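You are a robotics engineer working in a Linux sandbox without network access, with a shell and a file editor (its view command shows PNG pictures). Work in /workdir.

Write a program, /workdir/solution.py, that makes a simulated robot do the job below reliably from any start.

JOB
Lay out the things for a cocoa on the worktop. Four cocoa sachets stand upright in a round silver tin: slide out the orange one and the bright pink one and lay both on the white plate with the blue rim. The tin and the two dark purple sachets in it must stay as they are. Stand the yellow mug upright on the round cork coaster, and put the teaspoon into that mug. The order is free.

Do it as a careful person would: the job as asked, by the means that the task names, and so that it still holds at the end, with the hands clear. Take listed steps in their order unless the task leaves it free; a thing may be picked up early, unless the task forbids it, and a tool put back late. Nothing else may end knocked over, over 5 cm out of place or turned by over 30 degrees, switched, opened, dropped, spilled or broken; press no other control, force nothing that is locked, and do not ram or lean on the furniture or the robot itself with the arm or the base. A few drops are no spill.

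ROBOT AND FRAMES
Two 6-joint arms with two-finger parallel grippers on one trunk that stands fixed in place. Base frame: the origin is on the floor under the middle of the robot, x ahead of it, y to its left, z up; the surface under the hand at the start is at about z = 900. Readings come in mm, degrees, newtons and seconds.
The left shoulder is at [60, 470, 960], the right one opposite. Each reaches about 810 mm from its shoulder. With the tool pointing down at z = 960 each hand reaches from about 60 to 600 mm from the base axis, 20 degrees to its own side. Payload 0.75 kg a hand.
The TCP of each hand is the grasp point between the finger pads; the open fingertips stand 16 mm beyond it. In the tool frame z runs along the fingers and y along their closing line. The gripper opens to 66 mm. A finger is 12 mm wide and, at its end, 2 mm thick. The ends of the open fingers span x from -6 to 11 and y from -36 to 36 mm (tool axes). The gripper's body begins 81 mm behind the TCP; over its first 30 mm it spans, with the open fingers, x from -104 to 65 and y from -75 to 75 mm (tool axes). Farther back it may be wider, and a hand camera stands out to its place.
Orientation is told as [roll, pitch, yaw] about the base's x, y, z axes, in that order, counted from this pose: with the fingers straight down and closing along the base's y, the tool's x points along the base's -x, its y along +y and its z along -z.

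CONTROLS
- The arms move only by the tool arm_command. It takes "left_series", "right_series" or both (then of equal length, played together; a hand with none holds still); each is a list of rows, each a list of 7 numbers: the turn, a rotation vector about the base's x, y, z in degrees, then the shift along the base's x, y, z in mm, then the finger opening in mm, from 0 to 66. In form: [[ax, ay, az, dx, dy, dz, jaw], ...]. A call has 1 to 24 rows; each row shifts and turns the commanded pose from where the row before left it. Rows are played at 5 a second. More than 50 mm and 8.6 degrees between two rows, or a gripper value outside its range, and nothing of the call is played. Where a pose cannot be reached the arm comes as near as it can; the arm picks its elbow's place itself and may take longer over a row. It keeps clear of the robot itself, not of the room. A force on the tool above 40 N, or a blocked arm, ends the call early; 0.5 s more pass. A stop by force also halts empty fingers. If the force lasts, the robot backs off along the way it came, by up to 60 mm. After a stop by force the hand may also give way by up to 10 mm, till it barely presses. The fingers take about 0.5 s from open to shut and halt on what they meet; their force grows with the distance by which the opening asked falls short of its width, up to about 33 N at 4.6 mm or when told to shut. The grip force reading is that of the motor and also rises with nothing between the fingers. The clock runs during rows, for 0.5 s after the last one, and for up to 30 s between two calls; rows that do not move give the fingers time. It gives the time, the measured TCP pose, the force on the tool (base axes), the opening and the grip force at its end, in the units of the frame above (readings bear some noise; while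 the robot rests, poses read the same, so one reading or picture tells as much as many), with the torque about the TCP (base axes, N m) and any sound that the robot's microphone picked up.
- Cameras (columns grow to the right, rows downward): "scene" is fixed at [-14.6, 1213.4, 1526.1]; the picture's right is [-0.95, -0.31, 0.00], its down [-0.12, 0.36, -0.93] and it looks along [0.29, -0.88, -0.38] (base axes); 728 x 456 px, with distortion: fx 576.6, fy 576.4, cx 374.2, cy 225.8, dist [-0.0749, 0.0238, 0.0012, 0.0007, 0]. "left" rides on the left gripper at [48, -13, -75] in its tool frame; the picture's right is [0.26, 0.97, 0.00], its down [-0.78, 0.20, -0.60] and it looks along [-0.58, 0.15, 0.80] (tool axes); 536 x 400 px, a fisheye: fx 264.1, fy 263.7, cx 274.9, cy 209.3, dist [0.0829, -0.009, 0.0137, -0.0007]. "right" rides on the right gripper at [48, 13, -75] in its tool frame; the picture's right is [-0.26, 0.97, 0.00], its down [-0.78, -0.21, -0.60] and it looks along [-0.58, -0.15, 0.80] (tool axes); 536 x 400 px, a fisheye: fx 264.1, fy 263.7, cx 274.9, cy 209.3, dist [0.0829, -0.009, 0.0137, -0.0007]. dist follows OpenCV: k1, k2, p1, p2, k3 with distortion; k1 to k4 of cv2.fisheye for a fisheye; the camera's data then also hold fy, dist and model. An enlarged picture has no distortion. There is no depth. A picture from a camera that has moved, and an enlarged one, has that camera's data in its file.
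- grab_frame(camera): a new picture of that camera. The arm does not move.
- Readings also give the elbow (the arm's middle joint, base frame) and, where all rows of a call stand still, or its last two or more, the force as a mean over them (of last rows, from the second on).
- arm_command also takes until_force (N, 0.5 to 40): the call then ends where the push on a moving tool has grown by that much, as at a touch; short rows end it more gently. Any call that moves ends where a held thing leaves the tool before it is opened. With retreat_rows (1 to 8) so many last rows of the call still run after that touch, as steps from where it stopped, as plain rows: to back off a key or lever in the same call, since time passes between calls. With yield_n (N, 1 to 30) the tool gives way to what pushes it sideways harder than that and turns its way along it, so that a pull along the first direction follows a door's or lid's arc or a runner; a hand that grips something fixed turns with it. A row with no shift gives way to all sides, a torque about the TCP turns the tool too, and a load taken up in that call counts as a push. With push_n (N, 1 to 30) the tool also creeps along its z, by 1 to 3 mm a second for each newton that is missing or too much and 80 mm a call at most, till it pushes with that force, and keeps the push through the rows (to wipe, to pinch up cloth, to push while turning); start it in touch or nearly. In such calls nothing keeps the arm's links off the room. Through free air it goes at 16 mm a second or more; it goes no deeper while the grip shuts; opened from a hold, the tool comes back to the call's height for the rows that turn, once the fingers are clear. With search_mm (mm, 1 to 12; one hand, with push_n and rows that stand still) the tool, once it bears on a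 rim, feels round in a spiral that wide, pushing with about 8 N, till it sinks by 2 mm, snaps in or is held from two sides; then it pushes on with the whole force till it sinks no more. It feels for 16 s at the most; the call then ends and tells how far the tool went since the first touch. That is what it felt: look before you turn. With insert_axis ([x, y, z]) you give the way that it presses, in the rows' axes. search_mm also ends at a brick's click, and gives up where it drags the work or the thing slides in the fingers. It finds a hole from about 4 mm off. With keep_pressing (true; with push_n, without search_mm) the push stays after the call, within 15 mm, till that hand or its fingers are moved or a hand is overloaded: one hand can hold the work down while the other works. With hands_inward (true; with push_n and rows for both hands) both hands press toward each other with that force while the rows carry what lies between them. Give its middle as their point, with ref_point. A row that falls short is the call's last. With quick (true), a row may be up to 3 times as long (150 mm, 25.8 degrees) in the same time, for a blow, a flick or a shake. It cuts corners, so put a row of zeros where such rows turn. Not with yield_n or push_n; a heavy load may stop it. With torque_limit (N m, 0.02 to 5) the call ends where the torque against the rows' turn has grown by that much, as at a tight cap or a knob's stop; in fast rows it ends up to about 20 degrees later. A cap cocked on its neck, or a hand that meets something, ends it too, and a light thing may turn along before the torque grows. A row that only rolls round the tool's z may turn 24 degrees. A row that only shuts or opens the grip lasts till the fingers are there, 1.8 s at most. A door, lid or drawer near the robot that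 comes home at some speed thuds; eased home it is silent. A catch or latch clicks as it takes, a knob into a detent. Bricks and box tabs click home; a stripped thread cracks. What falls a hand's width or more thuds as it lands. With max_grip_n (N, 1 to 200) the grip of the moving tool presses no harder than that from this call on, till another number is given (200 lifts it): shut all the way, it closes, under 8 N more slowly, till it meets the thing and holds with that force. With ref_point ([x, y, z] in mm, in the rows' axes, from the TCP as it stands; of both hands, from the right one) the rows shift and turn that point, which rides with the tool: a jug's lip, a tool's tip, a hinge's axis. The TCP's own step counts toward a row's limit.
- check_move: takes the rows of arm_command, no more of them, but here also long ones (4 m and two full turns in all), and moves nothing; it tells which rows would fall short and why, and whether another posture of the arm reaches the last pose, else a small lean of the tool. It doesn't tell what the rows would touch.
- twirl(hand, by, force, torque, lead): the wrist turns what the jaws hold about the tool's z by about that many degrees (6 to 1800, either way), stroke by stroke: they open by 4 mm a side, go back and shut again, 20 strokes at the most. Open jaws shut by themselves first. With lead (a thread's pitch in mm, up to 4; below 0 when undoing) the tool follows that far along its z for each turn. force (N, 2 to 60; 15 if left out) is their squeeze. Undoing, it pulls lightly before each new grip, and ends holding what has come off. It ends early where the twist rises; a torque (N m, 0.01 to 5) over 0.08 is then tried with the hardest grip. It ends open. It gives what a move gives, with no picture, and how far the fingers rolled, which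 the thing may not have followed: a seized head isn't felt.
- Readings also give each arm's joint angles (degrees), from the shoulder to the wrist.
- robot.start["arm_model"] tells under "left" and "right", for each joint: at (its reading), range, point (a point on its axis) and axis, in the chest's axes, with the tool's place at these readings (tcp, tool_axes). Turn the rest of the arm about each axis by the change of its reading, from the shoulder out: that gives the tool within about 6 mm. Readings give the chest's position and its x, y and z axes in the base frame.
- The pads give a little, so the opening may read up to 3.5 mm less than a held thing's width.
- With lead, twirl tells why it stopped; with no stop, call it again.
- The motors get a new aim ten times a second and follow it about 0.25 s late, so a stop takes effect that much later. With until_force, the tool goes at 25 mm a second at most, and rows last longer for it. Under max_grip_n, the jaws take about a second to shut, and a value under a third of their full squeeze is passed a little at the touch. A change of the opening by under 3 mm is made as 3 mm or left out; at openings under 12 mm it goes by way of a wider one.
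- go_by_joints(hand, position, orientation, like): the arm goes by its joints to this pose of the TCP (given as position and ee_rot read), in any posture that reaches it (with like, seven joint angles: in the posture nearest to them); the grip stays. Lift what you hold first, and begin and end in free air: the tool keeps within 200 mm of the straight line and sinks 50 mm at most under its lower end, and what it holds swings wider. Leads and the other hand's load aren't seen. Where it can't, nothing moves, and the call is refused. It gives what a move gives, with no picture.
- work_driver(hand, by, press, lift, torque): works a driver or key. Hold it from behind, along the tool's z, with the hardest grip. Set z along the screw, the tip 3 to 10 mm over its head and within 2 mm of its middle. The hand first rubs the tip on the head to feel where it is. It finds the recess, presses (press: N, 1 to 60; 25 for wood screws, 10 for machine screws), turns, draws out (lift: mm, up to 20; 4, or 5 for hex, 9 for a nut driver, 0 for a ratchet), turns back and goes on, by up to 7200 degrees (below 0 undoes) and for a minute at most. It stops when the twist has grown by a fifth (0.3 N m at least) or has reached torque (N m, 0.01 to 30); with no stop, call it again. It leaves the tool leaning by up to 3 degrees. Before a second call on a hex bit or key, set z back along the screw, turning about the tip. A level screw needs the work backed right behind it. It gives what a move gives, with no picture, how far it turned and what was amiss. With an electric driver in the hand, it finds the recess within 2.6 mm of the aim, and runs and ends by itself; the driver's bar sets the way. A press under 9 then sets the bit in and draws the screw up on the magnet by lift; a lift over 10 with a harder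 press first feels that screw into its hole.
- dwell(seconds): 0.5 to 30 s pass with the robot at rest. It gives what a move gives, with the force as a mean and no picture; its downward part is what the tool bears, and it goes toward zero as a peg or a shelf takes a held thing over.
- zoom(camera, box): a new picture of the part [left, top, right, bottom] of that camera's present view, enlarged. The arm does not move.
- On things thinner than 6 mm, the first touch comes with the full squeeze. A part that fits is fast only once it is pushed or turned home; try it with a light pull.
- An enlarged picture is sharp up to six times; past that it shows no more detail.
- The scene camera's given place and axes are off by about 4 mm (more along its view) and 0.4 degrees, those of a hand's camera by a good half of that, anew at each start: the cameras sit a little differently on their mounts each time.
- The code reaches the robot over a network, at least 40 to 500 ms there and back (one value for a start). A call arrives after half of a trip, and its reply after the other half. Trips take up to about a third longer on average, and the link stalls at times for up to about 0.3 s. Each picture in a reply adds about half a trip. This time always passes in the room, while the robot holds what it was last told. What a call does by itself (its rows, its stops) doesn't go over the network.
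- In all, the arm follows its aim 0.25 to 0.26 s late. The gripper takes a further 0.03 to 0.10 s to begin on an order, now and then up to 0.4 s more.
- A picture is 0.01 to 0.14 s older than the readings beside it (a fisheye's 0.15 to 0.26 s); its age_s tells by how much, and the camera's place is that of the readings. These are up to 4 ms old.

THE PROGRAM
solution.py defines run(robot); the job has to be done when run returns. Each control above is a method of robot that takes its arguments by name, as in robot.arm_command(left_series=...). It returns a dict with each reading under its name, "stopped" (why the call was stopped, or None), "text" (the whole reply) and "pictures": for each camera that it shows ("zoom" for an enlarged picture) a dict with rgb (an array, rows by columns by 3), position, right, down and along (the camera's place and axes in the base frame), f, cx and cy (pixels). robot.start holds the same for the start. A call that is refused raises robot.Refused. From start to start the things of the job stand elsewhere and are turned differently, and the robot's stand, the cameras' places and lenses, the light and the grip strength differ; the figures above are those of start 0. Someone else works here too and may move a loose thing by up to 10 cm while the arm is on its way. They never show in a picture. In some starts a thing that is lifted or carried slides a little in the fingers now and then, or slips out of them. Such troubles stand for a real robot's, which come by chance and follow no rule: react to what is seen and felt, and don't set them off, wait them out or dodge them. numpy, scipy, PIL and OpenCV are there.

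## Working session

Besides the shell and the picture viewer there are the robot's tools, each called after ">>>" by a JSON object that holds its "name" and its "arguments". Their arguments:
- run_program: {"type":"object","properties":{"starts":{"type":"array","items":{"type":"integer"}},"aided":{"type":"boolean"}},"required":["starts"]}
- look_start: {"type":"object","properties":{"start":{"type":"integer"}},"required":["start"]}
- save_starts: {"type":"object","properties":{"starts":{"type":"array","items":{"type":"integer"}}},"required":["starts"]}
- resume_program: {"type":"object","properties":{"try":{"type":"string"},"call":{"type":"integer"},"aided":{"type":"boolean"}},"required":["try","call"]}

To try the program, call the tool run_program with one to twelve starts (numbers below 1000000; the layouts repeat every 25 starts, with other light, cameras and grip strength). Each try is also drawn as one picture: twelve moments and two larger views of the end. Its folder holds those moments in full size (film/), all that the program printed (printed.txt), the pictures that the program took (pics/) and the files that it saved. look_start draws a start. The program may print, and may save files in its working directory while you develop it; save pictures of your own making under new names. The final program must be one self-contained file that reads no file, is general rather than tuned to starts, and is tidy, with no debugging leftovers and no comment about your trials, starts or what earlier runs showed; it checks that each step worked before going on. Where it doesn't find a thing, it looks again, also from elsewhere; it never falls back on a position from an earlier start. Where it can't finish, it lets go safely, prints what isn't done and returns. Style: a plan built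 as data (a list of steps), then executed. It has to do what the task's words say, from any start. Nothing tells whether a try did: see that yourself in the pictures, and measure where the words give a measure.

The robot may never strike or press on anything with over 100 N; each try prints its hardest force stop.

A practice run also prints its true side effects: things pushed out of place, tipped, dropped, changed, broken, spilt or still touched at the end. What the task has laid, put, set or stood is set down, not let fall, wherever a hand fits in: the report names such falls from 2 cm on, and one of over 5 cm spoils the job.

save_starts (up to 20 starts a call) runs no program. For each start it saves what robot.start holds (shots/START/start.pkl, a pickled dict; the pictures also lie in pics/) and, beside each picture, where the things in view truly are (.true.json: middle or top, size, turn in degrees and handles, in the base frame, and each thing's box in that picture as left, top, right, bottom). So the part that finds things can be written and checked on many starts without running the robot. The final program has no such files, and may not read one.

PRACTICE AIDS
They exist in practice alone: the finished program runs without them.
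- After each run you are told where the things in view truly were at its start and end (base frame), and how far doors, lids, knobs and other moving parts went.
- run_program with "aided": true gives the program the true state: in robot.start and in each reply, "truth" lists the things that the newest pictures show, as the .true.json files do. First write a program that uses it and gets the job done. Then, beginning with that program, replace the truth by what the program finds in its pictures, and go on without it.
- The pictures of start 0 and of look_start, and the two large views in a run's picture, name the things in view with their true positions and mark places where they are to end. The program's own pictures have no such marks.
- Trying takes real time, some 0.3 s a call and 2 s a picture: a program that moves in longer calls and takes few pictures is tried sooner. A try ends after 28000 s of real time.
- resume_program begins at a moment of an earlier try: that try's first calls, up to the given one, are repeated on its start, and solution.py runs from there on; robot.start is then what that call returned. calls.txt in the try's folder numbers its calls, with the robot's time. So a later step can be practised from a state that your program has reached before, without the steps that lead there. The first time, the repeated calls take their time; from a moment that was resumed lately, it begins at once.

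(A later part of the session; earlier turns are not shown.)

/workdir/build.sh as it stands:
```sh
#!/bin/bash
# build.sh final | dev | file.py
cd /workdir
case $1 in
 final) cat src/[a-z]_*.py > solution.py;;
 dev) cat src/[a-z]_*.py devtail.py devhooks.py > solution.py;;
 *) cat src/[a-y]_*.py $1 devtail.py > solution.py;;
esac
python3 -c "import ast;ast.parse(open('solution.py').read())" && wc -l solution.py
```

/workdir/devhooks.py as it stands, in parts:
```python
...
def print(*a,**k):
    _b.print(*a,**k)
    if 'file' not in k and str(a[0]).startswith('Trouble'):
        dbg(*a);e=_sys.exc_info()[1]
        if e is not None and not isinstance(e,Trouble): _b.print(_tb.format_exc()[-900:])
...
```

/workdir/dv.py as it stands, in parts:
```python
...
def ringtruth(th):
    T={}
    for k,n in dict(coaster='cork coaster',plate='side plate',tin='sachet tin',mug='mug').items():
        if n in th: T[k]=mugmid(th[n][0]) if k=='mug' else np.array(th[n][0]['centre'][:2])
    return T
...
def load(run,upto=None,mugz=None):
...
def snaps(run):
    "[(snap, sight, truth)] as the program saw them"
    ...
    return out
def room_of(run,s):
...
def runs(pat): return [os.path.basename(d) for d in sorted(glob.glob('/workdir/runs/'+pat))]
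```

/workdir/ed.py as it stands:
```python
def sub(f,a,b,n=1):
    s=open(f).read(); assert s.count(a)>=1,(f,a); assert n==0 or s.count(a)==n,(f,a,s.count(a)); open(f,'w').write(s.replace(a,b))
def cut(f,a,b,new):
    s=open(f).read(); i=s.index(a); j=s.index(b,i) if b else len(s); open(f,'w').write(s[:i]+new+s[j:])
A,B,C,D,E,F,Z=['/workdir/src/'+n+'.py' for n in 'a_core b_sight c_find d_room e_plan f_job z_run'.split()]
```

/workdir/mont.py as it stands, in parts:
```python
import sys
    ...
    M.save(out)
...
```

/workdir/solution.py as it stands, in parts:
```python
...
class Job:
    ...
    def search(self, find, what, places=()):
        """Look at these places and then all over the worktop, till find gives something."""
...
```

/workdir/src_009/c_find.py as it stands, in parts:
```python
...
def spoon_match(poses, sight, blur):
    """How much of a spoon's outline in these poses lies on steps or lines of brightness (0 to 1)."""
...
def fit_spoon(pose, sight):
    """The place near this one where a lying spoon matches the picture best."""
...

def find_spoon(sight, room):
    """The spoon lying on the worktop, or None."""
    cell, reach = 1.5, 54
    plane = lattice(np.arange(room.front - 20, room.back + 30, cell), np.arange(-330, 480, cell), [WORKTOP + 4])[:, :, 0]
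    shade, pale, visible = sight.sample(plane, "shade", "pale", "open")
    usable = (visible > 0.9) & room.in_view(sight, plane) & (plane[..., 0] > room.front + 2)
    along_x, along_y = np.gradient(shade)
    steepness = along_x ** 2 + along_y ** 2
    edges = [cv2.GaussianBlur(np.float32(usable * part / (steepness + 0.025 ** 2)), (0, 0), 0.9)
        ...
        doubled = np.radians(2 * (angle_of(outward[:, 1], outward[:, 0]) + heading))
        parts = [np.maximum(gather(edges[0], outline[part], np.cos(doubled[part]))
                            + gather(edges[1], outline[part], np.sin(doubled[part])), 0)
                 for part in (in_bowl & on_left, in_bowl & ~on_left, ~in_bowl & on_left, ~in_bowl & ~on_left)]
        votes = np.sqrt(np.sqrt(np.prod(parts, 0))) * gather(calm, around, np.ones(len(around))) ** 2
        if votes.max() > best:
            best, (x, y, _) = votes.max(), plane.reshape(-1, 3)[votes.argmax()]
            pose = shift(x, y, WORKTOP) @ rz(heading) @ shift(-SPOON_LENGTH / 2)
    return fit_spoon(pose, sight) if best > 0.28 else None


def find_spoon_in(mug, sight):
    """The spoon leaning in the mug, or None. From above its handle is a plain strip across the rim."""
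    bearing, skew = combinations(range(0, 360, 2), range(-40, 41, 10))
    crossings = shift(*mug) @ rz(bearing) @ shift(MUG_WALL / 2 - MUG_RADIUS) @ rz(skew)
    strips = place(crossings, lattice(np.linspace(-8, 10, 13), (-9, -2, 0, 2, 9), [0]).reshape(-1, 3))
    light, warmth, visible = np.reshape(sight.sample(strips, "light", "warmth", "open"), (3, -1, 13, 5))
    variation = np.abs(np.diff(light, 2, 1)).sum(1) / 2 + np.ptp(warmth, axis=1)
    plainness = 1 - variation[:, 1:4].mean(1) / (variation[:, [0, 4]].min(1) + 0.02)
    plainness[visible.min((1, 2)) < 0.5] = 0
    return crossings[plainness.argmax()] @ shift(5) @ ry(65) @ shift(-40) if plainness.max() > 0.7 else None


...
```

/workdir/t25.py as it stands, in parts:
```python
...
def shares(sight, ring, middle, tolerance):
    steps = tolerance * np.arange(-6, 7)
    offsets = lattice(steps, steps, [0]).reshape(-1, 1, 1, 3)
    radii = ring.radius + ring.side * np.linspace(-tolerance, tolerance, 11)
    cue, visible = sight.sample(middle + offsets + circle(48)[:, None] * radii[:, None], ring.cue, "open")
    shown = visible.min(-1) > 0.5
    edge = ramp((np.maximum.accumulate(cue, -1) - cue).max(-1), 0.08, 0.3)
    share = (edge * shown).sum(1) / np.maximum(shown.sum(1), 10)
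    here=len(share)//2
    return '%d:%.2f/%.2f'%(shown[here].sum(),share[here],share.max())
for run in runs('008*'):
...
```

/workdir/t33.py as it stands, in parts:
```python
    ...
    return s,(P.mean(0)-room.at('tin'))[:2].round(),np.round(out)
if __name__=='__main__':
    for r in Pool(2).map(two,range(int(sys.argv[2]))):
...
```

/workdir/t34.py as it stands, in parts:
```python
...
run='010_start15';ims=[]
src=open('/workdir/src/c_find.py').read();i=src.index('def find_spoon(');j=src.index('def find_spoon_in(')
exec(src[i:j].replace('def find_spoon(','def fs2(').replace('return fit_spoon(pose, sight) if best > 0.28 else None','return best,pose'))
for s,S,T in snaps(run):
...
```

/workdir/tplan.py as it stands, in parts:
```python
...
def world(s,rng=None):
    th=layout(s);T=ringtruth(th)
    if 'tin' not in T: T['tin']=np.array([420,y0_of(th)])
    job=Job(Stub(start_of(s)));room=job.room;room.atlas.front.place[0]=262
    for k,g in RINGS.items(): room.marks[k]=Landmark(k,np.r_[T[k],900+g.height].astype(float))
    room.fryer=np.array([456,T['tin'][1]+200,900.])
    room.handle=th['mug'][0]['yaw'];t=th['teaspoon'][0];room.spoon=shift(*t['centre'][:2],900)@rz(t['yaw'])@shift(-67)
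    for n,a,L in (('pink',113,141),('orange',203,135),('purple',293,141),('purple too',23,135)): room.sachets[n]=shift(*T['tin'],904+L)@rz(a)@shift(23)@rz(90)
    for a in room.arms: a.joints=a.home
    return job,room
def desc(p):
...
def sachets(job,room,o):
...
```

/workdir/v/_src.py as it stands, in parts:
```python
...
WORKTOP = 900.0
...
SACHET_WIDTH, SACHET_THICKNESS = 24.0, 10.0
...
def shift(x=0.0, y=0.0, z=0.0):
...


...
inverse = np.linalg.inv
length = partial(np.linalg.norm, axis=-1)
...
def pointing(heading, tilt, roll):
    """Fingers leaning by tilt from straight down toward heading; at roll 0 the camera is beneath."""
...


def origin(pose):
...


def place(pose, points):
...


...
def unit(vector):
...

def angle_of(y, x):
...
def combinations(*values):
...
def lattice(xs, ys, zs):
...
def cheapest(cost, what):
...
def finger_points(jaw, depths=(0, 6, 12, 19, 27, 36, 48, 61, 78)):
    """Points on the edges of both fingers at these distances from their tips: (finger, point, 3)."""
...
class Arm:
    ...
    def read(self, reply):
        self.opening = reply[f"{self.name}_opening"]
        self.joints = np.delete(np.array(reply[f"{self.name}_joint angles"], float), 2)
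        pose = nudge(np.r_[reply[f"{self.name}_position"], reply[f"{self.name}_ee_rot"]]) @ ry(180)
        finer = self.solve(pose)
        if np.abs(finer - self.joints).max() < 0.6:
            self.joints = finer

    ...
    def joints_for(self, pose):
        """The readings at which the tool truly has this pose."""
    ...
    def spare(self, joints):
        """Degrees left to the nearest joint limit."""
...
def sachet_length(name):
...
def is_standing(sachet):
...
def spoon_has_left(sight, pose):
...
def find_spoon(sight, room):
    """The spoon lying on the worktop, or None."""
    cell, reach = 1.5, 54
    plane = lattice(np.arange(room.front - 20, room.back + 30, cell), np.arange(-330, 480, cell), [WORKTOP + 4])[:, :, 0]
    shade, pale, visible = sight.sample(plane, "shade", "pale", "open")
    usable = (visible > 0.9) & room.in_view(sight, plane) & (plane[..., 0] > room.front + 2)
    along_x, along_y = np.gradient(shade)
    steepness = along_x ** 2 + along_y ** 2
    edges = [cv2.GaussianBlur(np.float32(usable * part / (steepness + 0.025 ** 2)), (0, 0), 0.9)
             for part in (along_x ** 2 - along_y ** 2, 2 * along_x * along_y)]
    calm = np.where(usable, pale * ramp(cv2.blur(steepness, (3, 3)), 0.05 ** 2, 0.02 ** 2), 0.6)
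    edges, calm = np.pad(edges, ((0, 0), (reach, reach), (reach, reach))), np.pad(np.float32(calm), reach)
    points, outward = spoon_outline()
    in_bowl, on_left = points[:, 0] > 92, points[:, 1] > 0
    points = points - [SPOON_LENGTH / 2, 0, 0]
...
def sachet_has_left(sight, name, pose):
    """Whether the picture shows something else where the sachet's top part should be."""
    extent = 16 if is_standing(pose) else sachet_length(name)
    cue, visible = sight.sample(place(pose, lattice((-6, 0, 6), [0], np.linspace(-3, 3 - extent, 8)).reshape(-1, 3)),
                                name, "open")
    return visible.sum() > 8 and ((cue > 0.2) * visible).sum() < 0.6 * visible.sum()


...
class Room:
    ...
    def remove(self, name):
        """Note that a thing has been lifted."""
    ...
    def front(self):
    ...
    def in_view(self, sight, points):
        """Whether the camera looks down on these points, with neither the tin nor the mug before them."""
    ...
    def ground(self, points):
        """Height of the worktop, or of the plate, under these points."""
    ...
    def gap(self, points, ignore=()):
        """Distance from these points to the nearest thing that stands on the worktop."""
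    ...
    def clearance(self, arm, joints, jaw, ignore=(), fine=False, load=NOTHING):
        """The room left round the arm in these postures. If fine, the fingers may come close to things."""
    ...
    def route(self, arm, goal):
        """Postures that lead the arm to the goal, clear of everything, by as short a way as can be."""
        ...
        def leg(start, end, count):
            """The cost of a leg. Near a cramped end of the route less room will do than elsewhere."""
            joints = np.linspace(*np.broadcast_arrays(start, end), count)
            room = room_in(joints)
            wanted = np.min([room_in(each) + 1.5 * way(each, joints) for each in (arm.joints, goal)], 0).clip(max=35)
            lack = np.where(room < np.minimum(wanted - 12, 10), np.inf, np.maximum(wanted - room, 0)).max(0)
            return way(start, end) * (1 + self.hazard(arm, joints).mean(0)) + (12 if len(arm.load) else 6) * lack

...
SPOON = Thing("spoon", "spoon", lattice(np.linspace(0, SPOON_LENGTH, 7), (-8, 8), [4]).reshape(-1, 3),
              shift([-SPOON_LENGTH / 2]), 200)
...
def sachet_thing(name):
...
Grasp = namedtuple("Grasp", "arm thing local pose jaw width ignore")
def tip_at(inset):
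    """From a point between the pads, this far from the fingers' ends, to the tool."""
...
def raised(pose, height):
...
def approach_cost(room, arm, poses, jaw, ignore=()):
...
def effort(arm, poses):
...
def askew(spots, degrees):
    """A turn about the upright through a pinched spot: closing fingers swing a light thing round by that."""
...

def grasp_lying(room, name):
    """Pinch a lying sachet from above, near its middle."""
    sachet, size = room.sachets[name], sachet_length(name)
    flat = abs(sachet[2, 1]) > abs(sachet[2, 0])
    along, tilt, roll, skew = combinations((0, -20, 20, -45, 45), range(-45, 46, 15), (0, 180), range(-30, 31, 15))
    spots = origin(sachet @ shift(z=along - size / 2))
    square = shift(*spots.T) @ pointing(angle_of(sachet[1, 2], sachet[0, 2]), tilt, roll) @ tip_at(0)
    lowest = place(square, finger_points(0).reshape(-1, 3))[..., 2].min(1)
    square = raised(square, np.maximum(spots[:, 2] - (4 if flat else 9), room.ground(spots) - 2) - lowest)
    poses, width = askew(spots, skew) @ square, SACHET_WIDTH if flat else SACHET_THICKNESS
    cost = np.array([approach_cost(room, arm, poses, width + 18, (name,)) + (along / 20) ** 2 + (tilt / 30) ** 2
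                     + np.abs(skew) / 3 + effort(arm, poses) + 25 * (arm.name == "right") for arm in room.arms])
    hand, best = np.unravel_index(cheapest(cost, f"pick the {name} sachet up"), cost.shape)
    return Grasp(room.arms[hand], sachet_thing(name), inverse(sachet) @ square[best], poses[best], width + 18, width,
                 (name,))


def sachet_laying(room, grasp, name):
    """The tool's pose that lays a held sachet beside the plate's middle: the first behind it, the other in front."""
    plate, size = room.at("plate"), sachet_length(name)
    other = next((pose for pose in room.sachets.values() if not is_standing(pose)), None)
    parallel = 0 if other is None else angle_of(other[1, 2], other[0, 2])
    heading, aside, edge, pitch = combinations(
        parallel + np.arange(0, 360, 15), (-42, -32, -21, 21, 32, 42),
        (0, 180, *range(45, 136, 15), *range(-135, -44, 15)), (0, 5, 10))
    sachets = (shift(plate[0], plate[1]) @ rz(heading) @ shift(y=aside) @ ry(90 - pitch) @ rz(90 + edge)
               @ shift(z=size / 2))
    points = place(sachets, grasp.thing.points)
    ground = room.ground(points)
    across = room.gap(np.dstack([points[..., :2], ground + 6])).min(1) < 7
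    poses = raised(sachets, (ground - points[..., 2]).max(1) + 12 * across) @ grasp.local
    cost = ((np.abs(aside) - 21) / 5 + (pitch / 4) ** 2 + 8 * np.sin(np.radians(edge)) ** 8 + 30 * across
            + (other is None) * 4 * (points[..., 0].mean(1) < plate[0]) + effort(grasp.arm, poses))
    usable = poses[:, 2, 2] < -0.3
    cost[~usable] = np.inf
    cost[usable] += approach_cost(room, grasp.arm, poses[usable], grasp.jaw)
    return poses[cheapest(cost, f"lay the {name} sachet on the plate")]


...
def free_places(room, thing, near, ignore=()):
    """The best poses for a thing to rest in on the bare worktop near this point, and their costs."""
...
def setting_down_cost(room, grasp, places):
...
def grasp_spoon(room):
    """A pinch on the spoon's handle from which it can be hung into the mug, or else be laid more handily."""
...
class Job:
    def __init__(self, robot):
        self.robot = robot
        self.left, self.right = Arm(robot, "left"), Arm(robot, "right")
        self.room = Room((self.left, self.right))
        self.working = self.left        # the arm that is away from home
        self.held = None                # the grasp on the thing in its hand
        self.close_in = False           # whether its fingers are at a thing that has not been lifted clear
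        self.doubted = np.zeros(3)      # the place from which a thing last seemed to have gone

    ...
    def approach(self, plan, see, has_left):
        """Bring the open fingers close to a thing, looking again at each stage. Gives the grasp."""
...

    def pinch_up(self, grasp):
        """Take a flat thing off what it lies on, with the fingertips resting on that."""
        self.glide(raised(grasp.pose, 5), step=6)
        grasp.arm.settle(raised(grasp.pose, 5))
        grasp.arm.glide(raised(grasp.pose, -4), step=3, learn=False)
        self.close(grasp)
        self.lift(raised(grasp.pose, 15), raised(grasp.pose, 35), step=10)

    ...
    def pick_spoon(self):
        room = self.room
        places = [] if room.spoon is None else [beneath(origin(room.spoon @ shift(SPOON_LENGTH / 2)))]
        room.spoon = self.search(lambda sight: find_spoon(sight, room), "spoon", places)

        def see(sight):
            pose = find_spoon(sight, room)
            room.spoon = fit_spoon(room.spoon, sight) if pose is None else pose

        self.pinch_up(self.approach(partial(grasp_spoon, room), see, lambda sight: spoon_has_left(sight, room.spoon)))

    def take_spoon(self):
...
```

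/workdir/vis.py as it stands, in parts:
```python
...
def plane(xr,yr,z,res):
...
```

View /workdir/v/a.png

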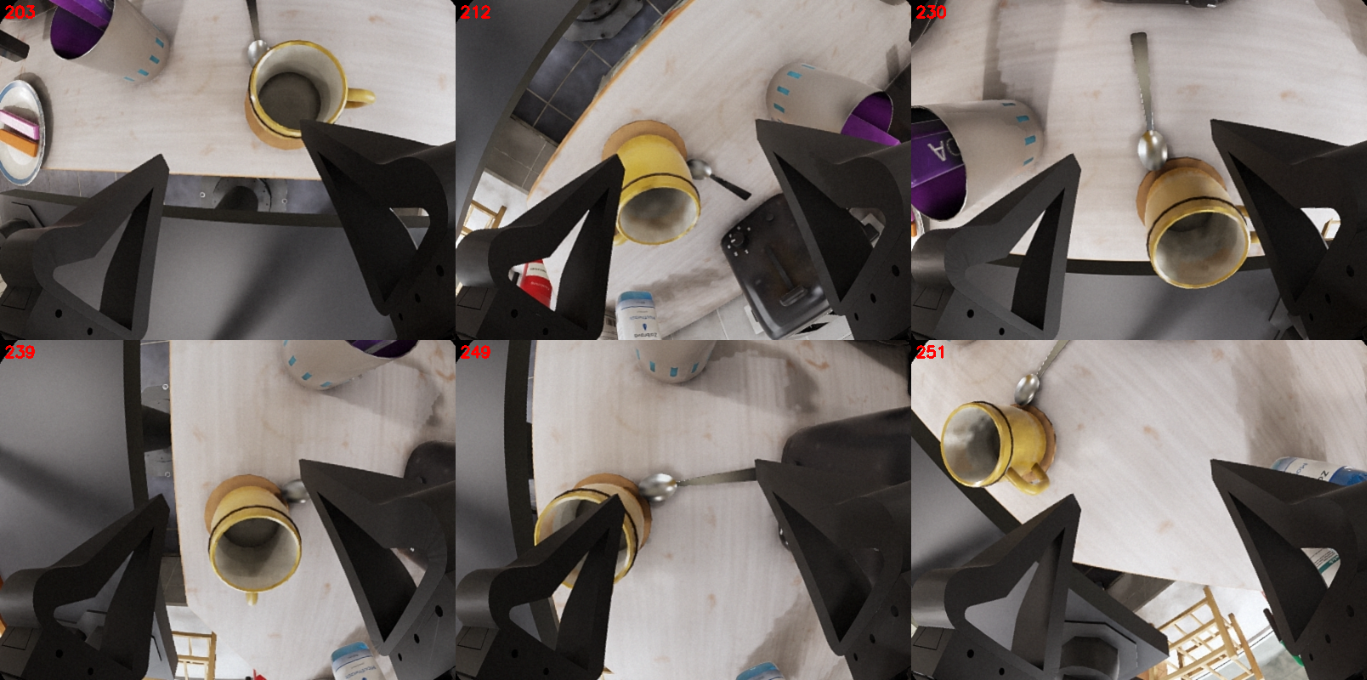

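```bash
cd /workdir && cat > t35.py <<'EOF'
from dv import *
from multiprocessing import Pool
src=open('/workdir/src/c_find.py').read();i=src.index('def find_spoon(');j=src.index('def find_spoon_in(')
exec(src[i:j].replace('def find_spoon(','def fs2(').replace('return fit_spoon(pose, sight) if best > 0.28 else None','return best,pose'))
def one(run):
    out=[];last=None
    for s,S,T in snaps(run):
        last=T.get('teaspoon',last)
        if s['held'] or s['close_in'] or last is None: continue
        room=room_of(run,s)
        if 'tin' not in room.marks: continue
        b,p=fs2(S,room)
        if p is None: continue
        ok=last['centre'][2]<912 and length(origin(p@shift(67))[:2]-last['centre'][:2])<25 and abs((angle_of(p[1,0],p[0,0])-last['yaw']+180)%360-180)<15
        out.append((run,s['call'],b,ok,origin(p@shift(67))[:2],spoon_match(fit_spoon(p,S)[None],S,1.2)[0] if b>.16 else 0))
    return out
if __name__=='__main__':
    R=sum(Pool(2).map(one,runs('009*')+runs('010*')),[]);pickle.dump(R,open('/tmp/t35.pkl','wb'))
    t=np.array([r[2] for r in R if r[3]]);f=np.array([r[2] for r in R if not r[3]]);e=np.arange(.1,.5,.02);print(len(t),len(f));print((e*100).round());print(np.histogram(t,e)[0]);print(np.histogram(f,e)[0])
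    for r in sorted(R,key=lambda r:-r[2]):
        if not r[3] and r[2]>.19: print(r[0],r[1],'%.2f'%r[2],r[4],'%.2f'%r[5])
    print(['%.2f/%.2f'%(r[2],r[5]) for r in R if r[3] and .18<r[2]<.3])
EOF
export OMP_NUM_THREADS=1; time python3 t35.py
```

```text
167 180
[10. 12. 14. 16. 18. 20. 22. 24. 26. 28. 30. 32. 34. 36. 38. 40. 42. 44. 46. 48.]
[ 0  0  1  0  0  6  7  3 10 11  7  9  7 12  9 11 13 12 11]
[11 32 28 33 32 18  7  6  5  2  1  0  0  0  1  0  0  0  0]
010_start15 19 0.49 [335.   67.5] 0.58
010_start18 17 0.38 [336.5 132. ] 0.48
009_start3 40 0.31 [386.  349.5] 0.41
009_start1 126 0.29 [399.5 322.5] 0.44
009_start3 60 0.28 [416. 345.] 0.41
009_start3 17 0.28 [299.  358.5] 0.41
009_start9 147 0.27 [377.  358.5] 0.42
009_start1 62 0.27 [398. 324.] 0.43
009_start9 145 0.27 [375.5 357. ] 0.42
009_start0 111 0.26 [389. 300.] 0.46
009_start5 58 0.26 [380.  397.5] 0.44
009_start3 118 0.25 [404.  322.5] 0.42
010_start15 197 0.25 [455.  -94.5] 0.50
010_start15 259 0.25 [456.5 -94.5] 0.57
009_start3 116 0.24 [404.  322.5] 0.42
009_start1 124 0.24 [399.5 324. ] 0.44
009_start0 109 0.24 [384.5 301.5] 0.46
009_start0 57 0.23 [387.5 300. ] 0.46
010_start18 41 0.23 [446.  223.5] 0.39
010_start17 41 0.23 [363.5  67.5] 0.29
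010_start18 14 0.23 [333.5 177. ] 0.33
009_start5 135 0.22 [378.5 387. ] 0.44
009_start7 41 0.22 [350.  364.5] 0.42
009_start0 39 0.22 [452. 327.] 0.47
009_start12 130 0.22 [500. 390.] 0.41
010_start10 55 0.22 [440.  403.5] 0.42
010_start15 78 0.21 [402.5 237. ] 0.34
009_start5 133 0.21 [378.5 388.5] 0.43
009_start3 14 0.21 [335. 276.] 0.39
010_start10 35 0.21 [450.5 372. ] 0.43
009_start8 117 0.21 [408.5 324. ] 0.44
010_start18 66 0.21 [384.5 312. ] 0.38
010_start10 241 0.21 [462.5 316.5] 0.46
009_start12 132 0.21 [500.  391.5] 0.40
009_start5 14 0.21 [402.5 319.5] 0.38
009_start1 40 0.21 [333.5 259.5] 0.39
010_start18 39 0.21 [368. 201.] 0.34
009_start8 40 0.20 [326. 285.] 0.35
010_start17 223 0.20 [518. 198.] 0.24
010_start18 107 0.20 [390.5 292.5] 0.49
010_start15 246 0.20 [356. 291.] 0.53
009_start3 113 0.20 [357.5 -34.5] 0.46
009_start3 82 0.20 [357.5 -33. ] 0.45
010_start15 236 0.20 [339.5 409.5] 0.37
010_start15 207 0.20 [338. 426.] 0.35
010_start10 187 0.20 [434. 411.] 0.35
009_start0 14 0.20 [443.  268.5] 0.34
010_start18 225 0.20 [390.5 303. ] 0.46
010_start15 209 0.20 [378.5 309. ] 0.51
009_start7 130 0.20 [369.5 340.5] 0.46
009_start8 115 0.19 [417.5 345. ] 0.43
010_start15 234 0.19 [336.5 424.5] 0.34
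010_start15 199 0.19 [456.5 -96. ] 0.43
010_start17 14 0.19 [398. 219.] 0.37
009_start1 14 0.19 [449. 306.] 0.36
010_start17 37 0.19 [333.5 216. ] 0.36
010_start18 223 0.19 [452. 276.] 0.42
['0.23/0.31', '0.27/0.52', '0.22/0.49', '0.26/0.54', '0.29/0.33', '0.21/0.46', '0.24/0.35', '0.28/0.33', '0.27/0.53', '0.21/0.34', '0.26/0.38', '0.24/0.49', '0.22/0.51', '0.20/0.52', '0.25/0.51', '0.27/0.56', '0.22/0.33', '0.22/0.52', '0.30/0.57', '0.24/0.61', '0.29/0.60', '0.26/0.70', '0.28/0.64', '0.27/0.59', '0.30/0.62', '0.29/0.60', '0.28/0.68', '0.28/0.63', '0.29/0.70', '0.29/0.64', '0.28/0.68', '0.23/0.50', '0.29/0.56', '0.28/0.56', '0.30/0.47', '0.25/0.53', '0.21/0.49']
real	4m4.274s
user	6m33.921s
sys	0m3.859s
```

```bash
cd /workdir && cat > t36.py <<'EOF'
from tplan import *
run='010_start15';s=[x for x in pickle.load(open(f'runs/{run}/snaps.pkl','rb')) if x['call']==219][0];room=room_of(run,s);room.atlas.front.place[0]=269
R=room.arms[1]
for a in room.arms: a.joints=a.home
g=grasp_spoon(room);print(g.arm.name,desc(g.pose),R.joints_for(g.pose),g.width);room.remove('spoon');R.joints=R.joints_for(raised(g.pose,35));R.opening=7;R.load=place(inverse(g.local),SPOON.points)
print('room',room.clearance(R,R.joints,7,load=R.load))
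pl,c=free_places(room,SPOON,place(R.pose,R.load).mean(0));c+=setting_down_cost(room,g._replace(pose=R.pose),pl);p=pl[c.argmin()]@g.local;goal=R.joints_for(raised(p,30));print(desc(p),goal,room.clearance(R,goal,7,load=R.load))
homeward=unit((origin(R.shoulder)-origin(R.pose))*[1,1,0])
for b in (0,-50,60,130):
    for u in (0,50,110,190):
        q=R.joints_for(shift(*b*homeward+[0,0,u])@R.pose);print(b,u,'q3 %.0f spare %.0f'%(q[2],R.spare(q)),'min room %.0f %.0f'%(room.clearance(R,np.linspace(R.joints,q,8),7,load=R.load).min(),room.clearance(R,np.linspace(q,goal,24),7,load=R.load).min()),end=' | ')
try: print(room.route(R,goal))
except Trouble as e: print(e)
EOF
python3 t36.py
```

```text
right [445 -96 916] h-173 t0 r0 [  44.2   40.2   56.5    0.    83.3 -143.1] 7.249999999999999
room 1.848521059594738
[ 410 -285  916] h75 t0 r0 [ 27.8  10.3  98.9   0.   70.8 -47.2] 30.0
0 0 q3 51 spare 22 min room 2 -2 | 0 50 q3 39 spare 19 min room 2 1 | 0 110 q3 nan spare -99 min room nan nan | 0 190 q3 nan spare -99 min room nan nan | -50 0 q3 nan spare -99 min room nan nan | -50 50 q3 nan spare -99 min room nan nan | -50 110 q3 nan spare -99 min room nan nan | -50 190 q3 nan spare -99 min room nan nan | 60 0 q3 75 spare 25 min room -33 -30 | 60 50 q3 67 spare 25 min room -23 -20 | 60 110 q3 54 spare 21 min room -12 3 | 60 190 q3 nan spare -99 min room nan nan | 130 0 q3 95 spare 25 min room -33 -9 | 130 50 q3 89 spare 25 min room -28 -8 | 130 110 q3 78 spare 25 min room -16 -3 | 130 190 q3 57 spare 12 min room -11 21 | no way to move the right arm
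```

```bash
cd /workdir && python3 an.py '010_start1[78]' | grep -v "in hand" | cut -c1-170; python3 - <<'EOF'
from ed import *
sub(D,'''            lack = np.where(room < np.minimum(wanted - 12, 10), np.inf, np.maximum(wanted - room, 0)).max(0)
''','''            cramped = np.maximum(np.minimum(wanted - 12, 10) - room, 0)
            lack = np.where(cramped > 14, np.inf, np.maximum(wanted - room, 0) + 30 * cramped).max(0)
''')
sub(C,'''    return fit_spoon(pose, sight) if best > 0.28 else None
''','''    if best < 0.18:
        return None
    pose = fit_spoon(pose, sight)
    return pose if best + spoon_match(pose[None], sight, 1.2)[0] / 3 > 0.39 else None
''')
sub(C,'''    usable = (visible > 0.9) & room.in_view(sight, plane) & (plane[..., 0] > room.front + 2)
''','''    usable = ((visible > 0.9) & room.in_view(sight, plane) & (plane[..., 0] > room.front + 2)
              & (room.ground(plane) == WORKTOP))
''')
sub(C,'''    extent = 16 if is_standing(pose) else sachet_length(name)
''','''    extent, least = (16, 0.6) if is_standing(pose) else (sachet_length(name), 0.25)
''')
sub(C,'< 0.6 * visible.sum()','< least * visible.sum()')
cut(E,'def grasp_lying(','def sachet_laying(','''def grasp_lying(room, name):
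    """Pinch a lying sachet from above, near its middle, without touching the plate, which would tip."""
    sachet, size = room.sachets[name], sachet_length(name)
    width, depth = (SACHET_WIDTH, 4) if abs(sachet[2, 1]) > abs(sachet[2, 0]) else (SACHET_THICKNESS, 9)
    along, tilt, roll, skew = combinations((0, -20, 20, -45, 45), range(-45, 46, 15), (0, 180), range(-30, 31, 15))
    spots, jaw = origin(sachet @ shift(z=along - size / 2)), width + 18
    square = shift(*spots.T) @ pointing(angle_of(sachet[1, 2], sachet[0, 2]), tilt, roll) @ tip_at(0)
    tips = place(askew(spots, skew) @ square, np.r_[finger_points(width), finger_points(jaw + 8)].reshape(-1, 3))
    wanted = spots[:, 2] - depth - tips[..., 2].min(1)
    height = np.maximum(wanted, (room.ground(tips) - tips[..., 2]).max(1))
    poses = askew(spots, skew) @ raised(square, height)
    liking = (along / 20) ** 2 + (tilt / 30) ** 2 + np.abs(skew) / 3 + (height - wanted) ** 2
    cost = np.array([liking + approach_cost(room, arm, poses, jaw, (name,)) + effort(arm, poses)
                     + 25 * (arm.name == "right") for arm in room.arms])
    hand, best = np.unravel_index(cheapest(cost, f"pick the {name} sachet up"), cost.shape)
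    local = inverse(sachet) @ raised(square, height)[best]
    return Grasp(room.arms[hand], sachet_thing(name), local, poses[best], jaw, width, (name,))


''')
sub(F,'''    def pinch_up(self, grasp):
        """Take a flat thing off what it lies on, with the fingertips resting on that."""''','''    def pinch_up(self, grasp, press=0):
        """Take a flat thing off what it lies on. For a thin one the fingertips are pressed down on that."""''')
sub(F,'raised(grasp.pose, -4), step=3','raised(grasp.pose, -press), step=3')
sub(F,'''        self.pinch_up(self.approach(partial(grasp_spoon, room), see, lambda sight: spoon_has_left(sight, room.spoon)))
''','''        grasp = self.approach(partial(grasp_spoon, room), see, lambda sight: spoon_has_left(sight, room.spoon))
        self.pinch_up(grasp, press=4)
''')
EOF
python3 t36.py | tail -1 | cut -c700-; export OMP_NUM_THREADS=1; python3 t32.py sachet 100 | head -1; sed -i 's/^exec(src.*/exec(src[i:j].replace("def find_spoon(","def fs2(").replace("if best < 0.18:","return best,pose\\n    if 0:"))/' t35.py; python3 t35.py | head -30
```

```text
010_start17
  #32 sachet141 free [ 359.  153. 1093.] -> [368.  55. 907.] tilt 90 yaw 166.0 (released)
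  #64 side plate free [365. 305. 910.] -> [366. 302. 913.] tilt 3 yaw -96.0 (released)
  #64 sachet141 free [327. 294. 931.] -> [337. 295. 920.] tilt 92 yaw -168.0 (released)
  #65 side plate free [366. 302. 913.] -> [365. 300. 910.] tilt 0 yaw -96.0 
  #88 sachet135 free [ 404.   43. 1044.] -> [405.  44. 972.] tilt 2 yaw -83.0 (released)
  #109 sachet135 free [386. 301. 927.] -> [381. 301. 915.] tilt 89 yaw -5.0 (released)
  #126 mug free [ 375. -250.  966.] -> [ 375. -250.  944.] tilt 0 yaw -91.0 (released)
  #176 teaspoon free [352. -33. 987.] -> [368. -45. 904.] tilt 0 yaw 121.0 (released)
  #220 teaspoon free [473. -78. 987.] -> [480. -80. 965.] tilt 56 yaw 169.0 (released)
010_start18
  #34 sachet141 free [ 362.  203. 1025.] -> [408. 161. 916.] tilt 98 yaw 180.0 (released)
  #61 sachet141 free [366. 291. 933.] -> [364. 292. 917.] tilt 89 yaw -165.0 (released)
  #80 sachet135 free [ 404.   45. 1062.] -> [402.  46. 972.] tilt 2 yaw -80.0 (released)
  #81 sachet135 free [402.  46. 972.] -> [405.  44. 972.] tilt 1 yaw -80.0 
  #104 sachet135 free [324. 285. 921.] -> [327. 288. 915.] tilt 89 yaw 16.0 (released)
  #122 mug free [ 373. -265.  960.] -> [ 373. -263.  944.] tilt 0 yaw 13.0 (released)
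  #154 teaspoon free [319. 150. 904.] -> [385. 150. 904.] tilt 0 yaw 175.0 
  #171 teaspoon free [348. 150. 978.] -> [345. 154. 904.] tilt 0 yaw -168.0 (released)
  #210 teaspoon free [345. -73. 984.] -> [349. -78. 965.] tilt 56 yaw 125.0 (released)
43.1]), array([ 27.8,   9.7,  62.8,   0. , 107.5, -47.2]), array([ 27.8,  10.3,  98.9,   0. ,  70.8, -47.2]))
80 100 right 3
175 172
[10. 12. 14. 16. 18. 20. 22. 24. 26. 28. 30. 32. 34. 36. 38. 40. 42. 44. 46. 48.]
[ 0  0  2  3  0  8  8  3 11 11  7  9  7 12  9 11 13 12 11]
[14 40 45 37 15  7  2  3  0  0  0  0  0  0  1  0  0  0  0]
010_start15 19 0.49 [335.   67.5] 0.58
010_start18 17 0.38 [336.5 132. ] 0.48
010_start15 197 0.25 [455.  -94.5] 0.50
010_start15 259 0.25 [456.5 -94.5] 0.57
010_start18 66 0.24 [444.5 241.5] 0.52
010_start17 41 0.23 [363.5  67.5] 0.29
010_start18 14 0.23 [333.5 177. ] 0.33
010_start15 244 0.22 [425.  265.5] 0.40
009_start3 14 0.21 [335. 276.] 0.39
009_start5 14 0.21 [402.5 319.5] 0.38
010_start18 69 0.21 [455. 249.] 0.35
010_start15 246 0.20 [417.5 384. ] 0.41
010_start17 223 0.20 [518. 198.] 0.24
009_start3 60 0.20 [294.5 114. ] 0.36
009_start3 113 0.20 [357.5 -34.5] 0.46
009_start3 82 0.20 [357.5 -33. ] 0.45
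009_start0 14 0.19 [461.   43.5] 0.22
009_start3 118 0.19 [488. 345.] 0.41
010_start15 199 0.19 [456.5 -96. ] 0.43
['0.23/0.31', '0.27/0.52', '0.22/0.49', '0.21/0.49', '0.26/0.54', '0.29/0.33', '0.21/0.46', '0.22/0.44', '0.27/0.41', '0.24/0.35', '0.28/0.33', '0.27/0.53', '0.21/0.34', '0.26/0.38', '0.24/0.49', '0.22/0.51', '0.20/0.52', '0.25/0.51', '0.27/0.56', '0.22/0.33', '0.22/0.52', '0.20/0.41', '0.30/0.57', '0.24/0.61', '0.29/0.60', '0.26/0.70', '0.28/0.64', '0.27/0.59', '0.30/0.62', '0.29/0.60', '0.28/0.68', '0.28/0.63', '0.29/0.70', '0.29/0.64', '0.28/0.68', '0.23/0.50', '0.29/0.56', '0.28/0.56', '0.30/0.47', '0.25/0.53', '0.21/0.49']
```

```bash
cd /workdir && python3 - <<'EOF'
from ed import *
sub(C,'''              & (room.ground(plane) == WORKTOP))
''','''              & (room.ground(plane) == WORKTOP) & (room.gap(plane, ("spoon", "handle", "back")) > 0))
''')
EOF
cat > t37.py <<'EOF'
"how far did the tin and the purple sachets move?"
import sys,glob,pickle,numpy as np
for d in sorted(glob.glob('/workdir/runs/'+sys.argv[1])):
    log=pickle.load(open(d+'/log.pkl','rb'));F={};W={}
    for n,k,r in log:
        for t in r.get('truth') or []:
            c=np.array(t['centre'])
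            if t['name']=='sachet tin': key='tin'
            elif t['name']=='cocoa sachet' and c[0]>422 and 965<c[2]<980 and t['tilt']<20: key='p%d'%t['size'][2]
            else: continue
            f=F.setdefault(key,t);e=np.array([np.linalg.norm(c-f['centre']),abs((t['yaw']-f['yaw']+180)%360-180),t['tilt']]);W[key]=np.maximum(W.get(key,0),e)
    print(d.split('/')[-1],{k:v.round().astype(int).tolist() for k,v in W.items()})
EOF
python3 t37.py '0[01][09]_*'; grep -h "HOLD orange" -B6 -A4 runs/010_start10/dev.txt | head -12 | cut -c1-120
```

```text
009_start0 {'p141': [0, 0, 0], 'p135': [0, 0, 0], 'tin': [0, 0, 0]}
009_start1 {'p141': [0, 0, 0], 'tin': [0, 0, 0], 'p135': [0, 0, 0]}
009_start12 {'p135': [1, 1, 0], 'p141': [1, 0, 0], 'tin': [1, 1, 0]}
009_start3 {'p141': [0, 0, 0], 'p135': [0, 0, 0], 'tin': [0, 0, 0]}
009_start5 {'p141': [1, 0, 0], 'p135': [1, 0, 0], 'tin': [0, 0, 0]}
009_start7 {'p135': [0, 0, 0], 'p141': [0, 0, 0], 'tin': [0, 0, 0]}
009_start8 {'p141': [1, 0, 0], 'p135': [1, 0, 0], 'tin': [1, 0, 0]}
009_start9 {'p135': [1, 0, 0], 'p141': [1, 0, 0], 'tin': [0, 0, 0]}
010_start10 {'p141': [0, 0, 0], 'p135': [0, 0, 0], 'tin': [0, 0, 0]}
010_start15 {'p141': [0, 0, 0], 'tin': [0, 0, 0], 'p135': [0, 0, 0]}
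010_start17 {'p141': [1, 1, 0], 'p135': [2, 1, 0], 'tin': [2, 1, 0]}
010_start18 {'p141': [0, 0, 0], 'p135': [0, 0, 0], 'tin': [0, 0, 0]}
#59  grip l 36.5 -> 36.1 N 0.1
#60  glide l [ 375   36 1051] h17 t53 r-178 err [ 0.5 -0.9 -4.2] o 36.1 
#61  glide l [ 375   36 1051] h17 t53 r-178 err [ 0.3  0.4 -1. ] o 36.1 
#63  glide l [ 386   40 1033] h17 t53 r-178 err [-0.2  0.9  3. ] o 36.1 
#64  glide l [ 386   40 1033] h17 t53 r-178 err [ 0.3 -0.4  0.9] o 36.1 
#65  grip l 0 -> 21.9 N 9.7
#65 HOLD orange sachet w24.0 [ 394.    40.8 1038.6]
#66  glide l [ 388   39 1071] h17 t53 r-178 err [ 0.2 -0.8 -2.9] o 21.9 
#67  glide l [ 392   40 1183] h-9 t53 r-179 err [-0.8 -0.5  1.7] o 21.9 
#69  grip l 31.9 -> 31.7 N 0.0
#69 travel TROUBLE the orange sachet is not in the hand
--
```

```bash
cd /workdir && ./build.sh final && python3 - <<'EOF'
import ast,re
s=open('/workdir/solution.py').read();t=ast.parse(s)
names=[n.name for n in ast.walk(t) if isinstance(n,(ast.FunctionDef,ast.ClassDef))]+[x.id for n in t.body if isinstance(n,ast.Assign) for g in n.targets for x in ast.walk(g) if isinstance(x,ast.Name)]
print('unused',[n for n in set(names) if len(re.findall(r'\b'+n+r'\b',s))<2])
print('cues',[k for k in re.findall(r'^    "([a-z ]+)": lambda',s,re.M) if s.count('"%s"'%k)<2])
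for i,l in enumerate(s.split('\n'),1):
    if len(l)>120: print(i,len(l),l[:100])
print([ (i,l.strip()) for i,l in enumerate(s.split('\n'),1) if re.search(r'start \d|trial|debug|truth|earlier run|TODO|open\(|pickle',l)])
# unused args / locals
for f in ast.walk(t):
    if isinstance(f,ast.FunctionDef):
        used={n.id for n in ast.walk(f) if isinstance(n,ast.Name) and isinstance(n.ctx,ast.Load)}
        un=[a.arg for a in f.args.args if a.arg not in used and a.arg not in('self','_')]+[n.id for n in ast.walk(f) if isinstance(n,ast.Name) and isinstance(n.ctx,ast.Store) and n.id not in used and n.id!='_']
        if un: print(f.name,un)
attrs=set(re.findall(r'self\.(\w+)',s));print('attrs',[a for a in attrs if len(re.findall(r'\.'+a+r'\b',s))<2])
EOF
python3 -m pyflakes solution.py 2>&1 | head
```

```text
1738 solution.py
unused []
cues []
779 121     plane = lattice(np.arange(room.front - 20, room.back + 30, cell), np.arange(-330, 480, cell), [W
[]
attrs ['see_mug_in_hand', 'mismatch', 'take_lying', 'pick_spoon', 'sink', 'look', 'robot_gap', 'take_standing', 'learn_lag', 'unhidden', 'rows_to']
python3.13: No module named pyflakes
```

```bash
cd /workdir && python3 - <<'EOF'
from ed import *
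sub(C,'''    plane = lattice(np.arange(room.front - 20, room.back + 30, cell), np.arange(-330, 480, cell), [WORKTOP + 4])[:, :, 0]
''','''    xs, ys = np.arange(room.front - 20, room.back + 30, cell), np.arange(-330, 480, cell)
    plane = lattice(xs, ys, [WORKTOP + 4])[:, :, 0]
''')
import glob,pickle,numpy as np
for d in sorted(glob.glob('/workdir/runs/0[01][089]_*')):
    log=pickle.load(open(d+'/log.pkl','rb'));o=[];fin=None
    for i,(n,k,r) in enumerate(log):
        T={t['name']:t for t in r.get('truth') or []}
        if 'mug' in T and 'right_opening' in r and min(r['right_opening'],r['left_opening'])<7.5 and max(r['right_gripper_force'],r['left_gripper_force'])>10 and T['mug']['centre'][2]>946 and min(np.linalg.norm(np.array(T['mug']['centre'])-r[h+'_position']) for h in('left','right'))<90: o.append('%.0f/%.0f'%(T['mug']['centre'][2]-944,T['mug']['tilt']))
        if 'mug' in T and 'cork coaster' in T:
            m=T['mug'];fin=np.linalg.norm(np.array(m['centre'][:2])-19*np.array([np.cos(np.radians(m['yaw'])),np.sin(np.radians(m['yaw']))])-T['cork coaster']['centre'][:2])
    print(d.split('/')[-1],*o,'off %.1f'%fin)
EOF
```

```text
008_start13 14/1 18/2 22/3 20/3 19/3 6/3 off 3.7
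008_start16 6/4 11/4 14/5 15/5 15/5 15/5 7/6 off 8.8
008_start23 14/1 18/0 17/0 16/0 16/0 17/0 6/1 off 1.3
008_start6 13/1 18/1 17/1 13/1 17/1 6/2 off 4.0
009_start0 15/1 18/0 15/0 17/0 5/1 off 1.0
009_start1 12/3 17/3 13/3 11/3 11/3 12/3 6/3 off 8.7
009_start12 16/1 18/0 14/0 15/0 5/0 off 4.1
009_start3 16/1 19/1 17/1 13/1 14/1 16/1 5/0 off 2.5
009_start5 17/0 20/0 14/0 11/0 15/0 5/0 off 1.7
009_start7 13/1 17/1 22/1 22/0 17/1 5/0 off 3.0
009_start8 18/1 20/1 19/1 17/1 5/1 off 3.2
009_start9 15/2 18/2 19/2 16/2 13/3 17/2 12/2 5/0 off 2.1
010_start10 12/1 18/0 18/1 18/0 12/0 18/1 6/1 off 0.7
010_start15 15/1 15/1 14/1 17/1 20/0 22/0 16/0 17/0 6/1 off 3.6
010_start17 22/0 19/1 16/1 16/1 14/1 19/1 5/0 off 1.5
010_start18 16/2 16/1 18/0 12/1 16/0 5/0 off 3.1
```

```bash
cd /workdir && export OMP_NUM_THREADS=1; (python3 sim.py sd 1 4 6 9 > /tmp/s1.txt 2>&1 & python3 sim.py n 19 20 21 24 > /tmp/s2.txt 2>&1; wait); cat /tmp/s1.txt /tmp/s2.txt | sed 's/ is not in the hand\./ nih/g' | cut -c1-500; ./build.sh final; cp solution.py final_011.py; tail -5 solution.py
```

```text
1 slip pink [ 411.   71. 1045.] !the pink sachet nih slip orange [418. 227. 905.] !the orange sachet nih slip spoon [321.  82. 900.] !the spoon nih All done. | t254 calls 124 pics 42 cpu 26
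4 slip orange [ 399.   41. 1039.] !the orange sachet nih moved spoon [337. -26. 900.] slip spoon [ 454.  -50. 1028.] !the spoon nih All done. | t198 calls 92 pics 32 cpu 20
6 slip pink [ 411.   71. 1045.] !the pink sachet nih slip orange [ 399.   41. 1039.] !the orange sachet nih slip mug [ 427. -242.  987.] !the mug nih slip spoon [310.  74. 900.] !the spoon nih All done. | t284 calls 140 pics 45 cpu 30
9 slip pink [ 411.   71. 1045.] !the pink sachet nih moved spoon [397. 175. 900.] slip orange [370. 237. 905.] moved mug [ 363. -201.  987.] slip spoon [321. 121. 900.] !the spoon nih All done. | t263 calls 128 pics 44 cpu 25
19 All done. | t184 calls 82 pics 29 cpu 17
20 All done. | t184 calls 82 pics 29 cpu 16
21 All done. | t203 calls 95 pics 32 cpu 23
24 All done. | t185 calls 81 pics 29 cpu 17
1739 solution.py
        pending = [step for step in PLAN[::-1] if not is_done(job, step)][::-1]
        if not pending:
            break
    safely(job.go_home)
    print("Not done: " + ", ".join(step.goal for step in pending) + "." if pending else "All done.")
```

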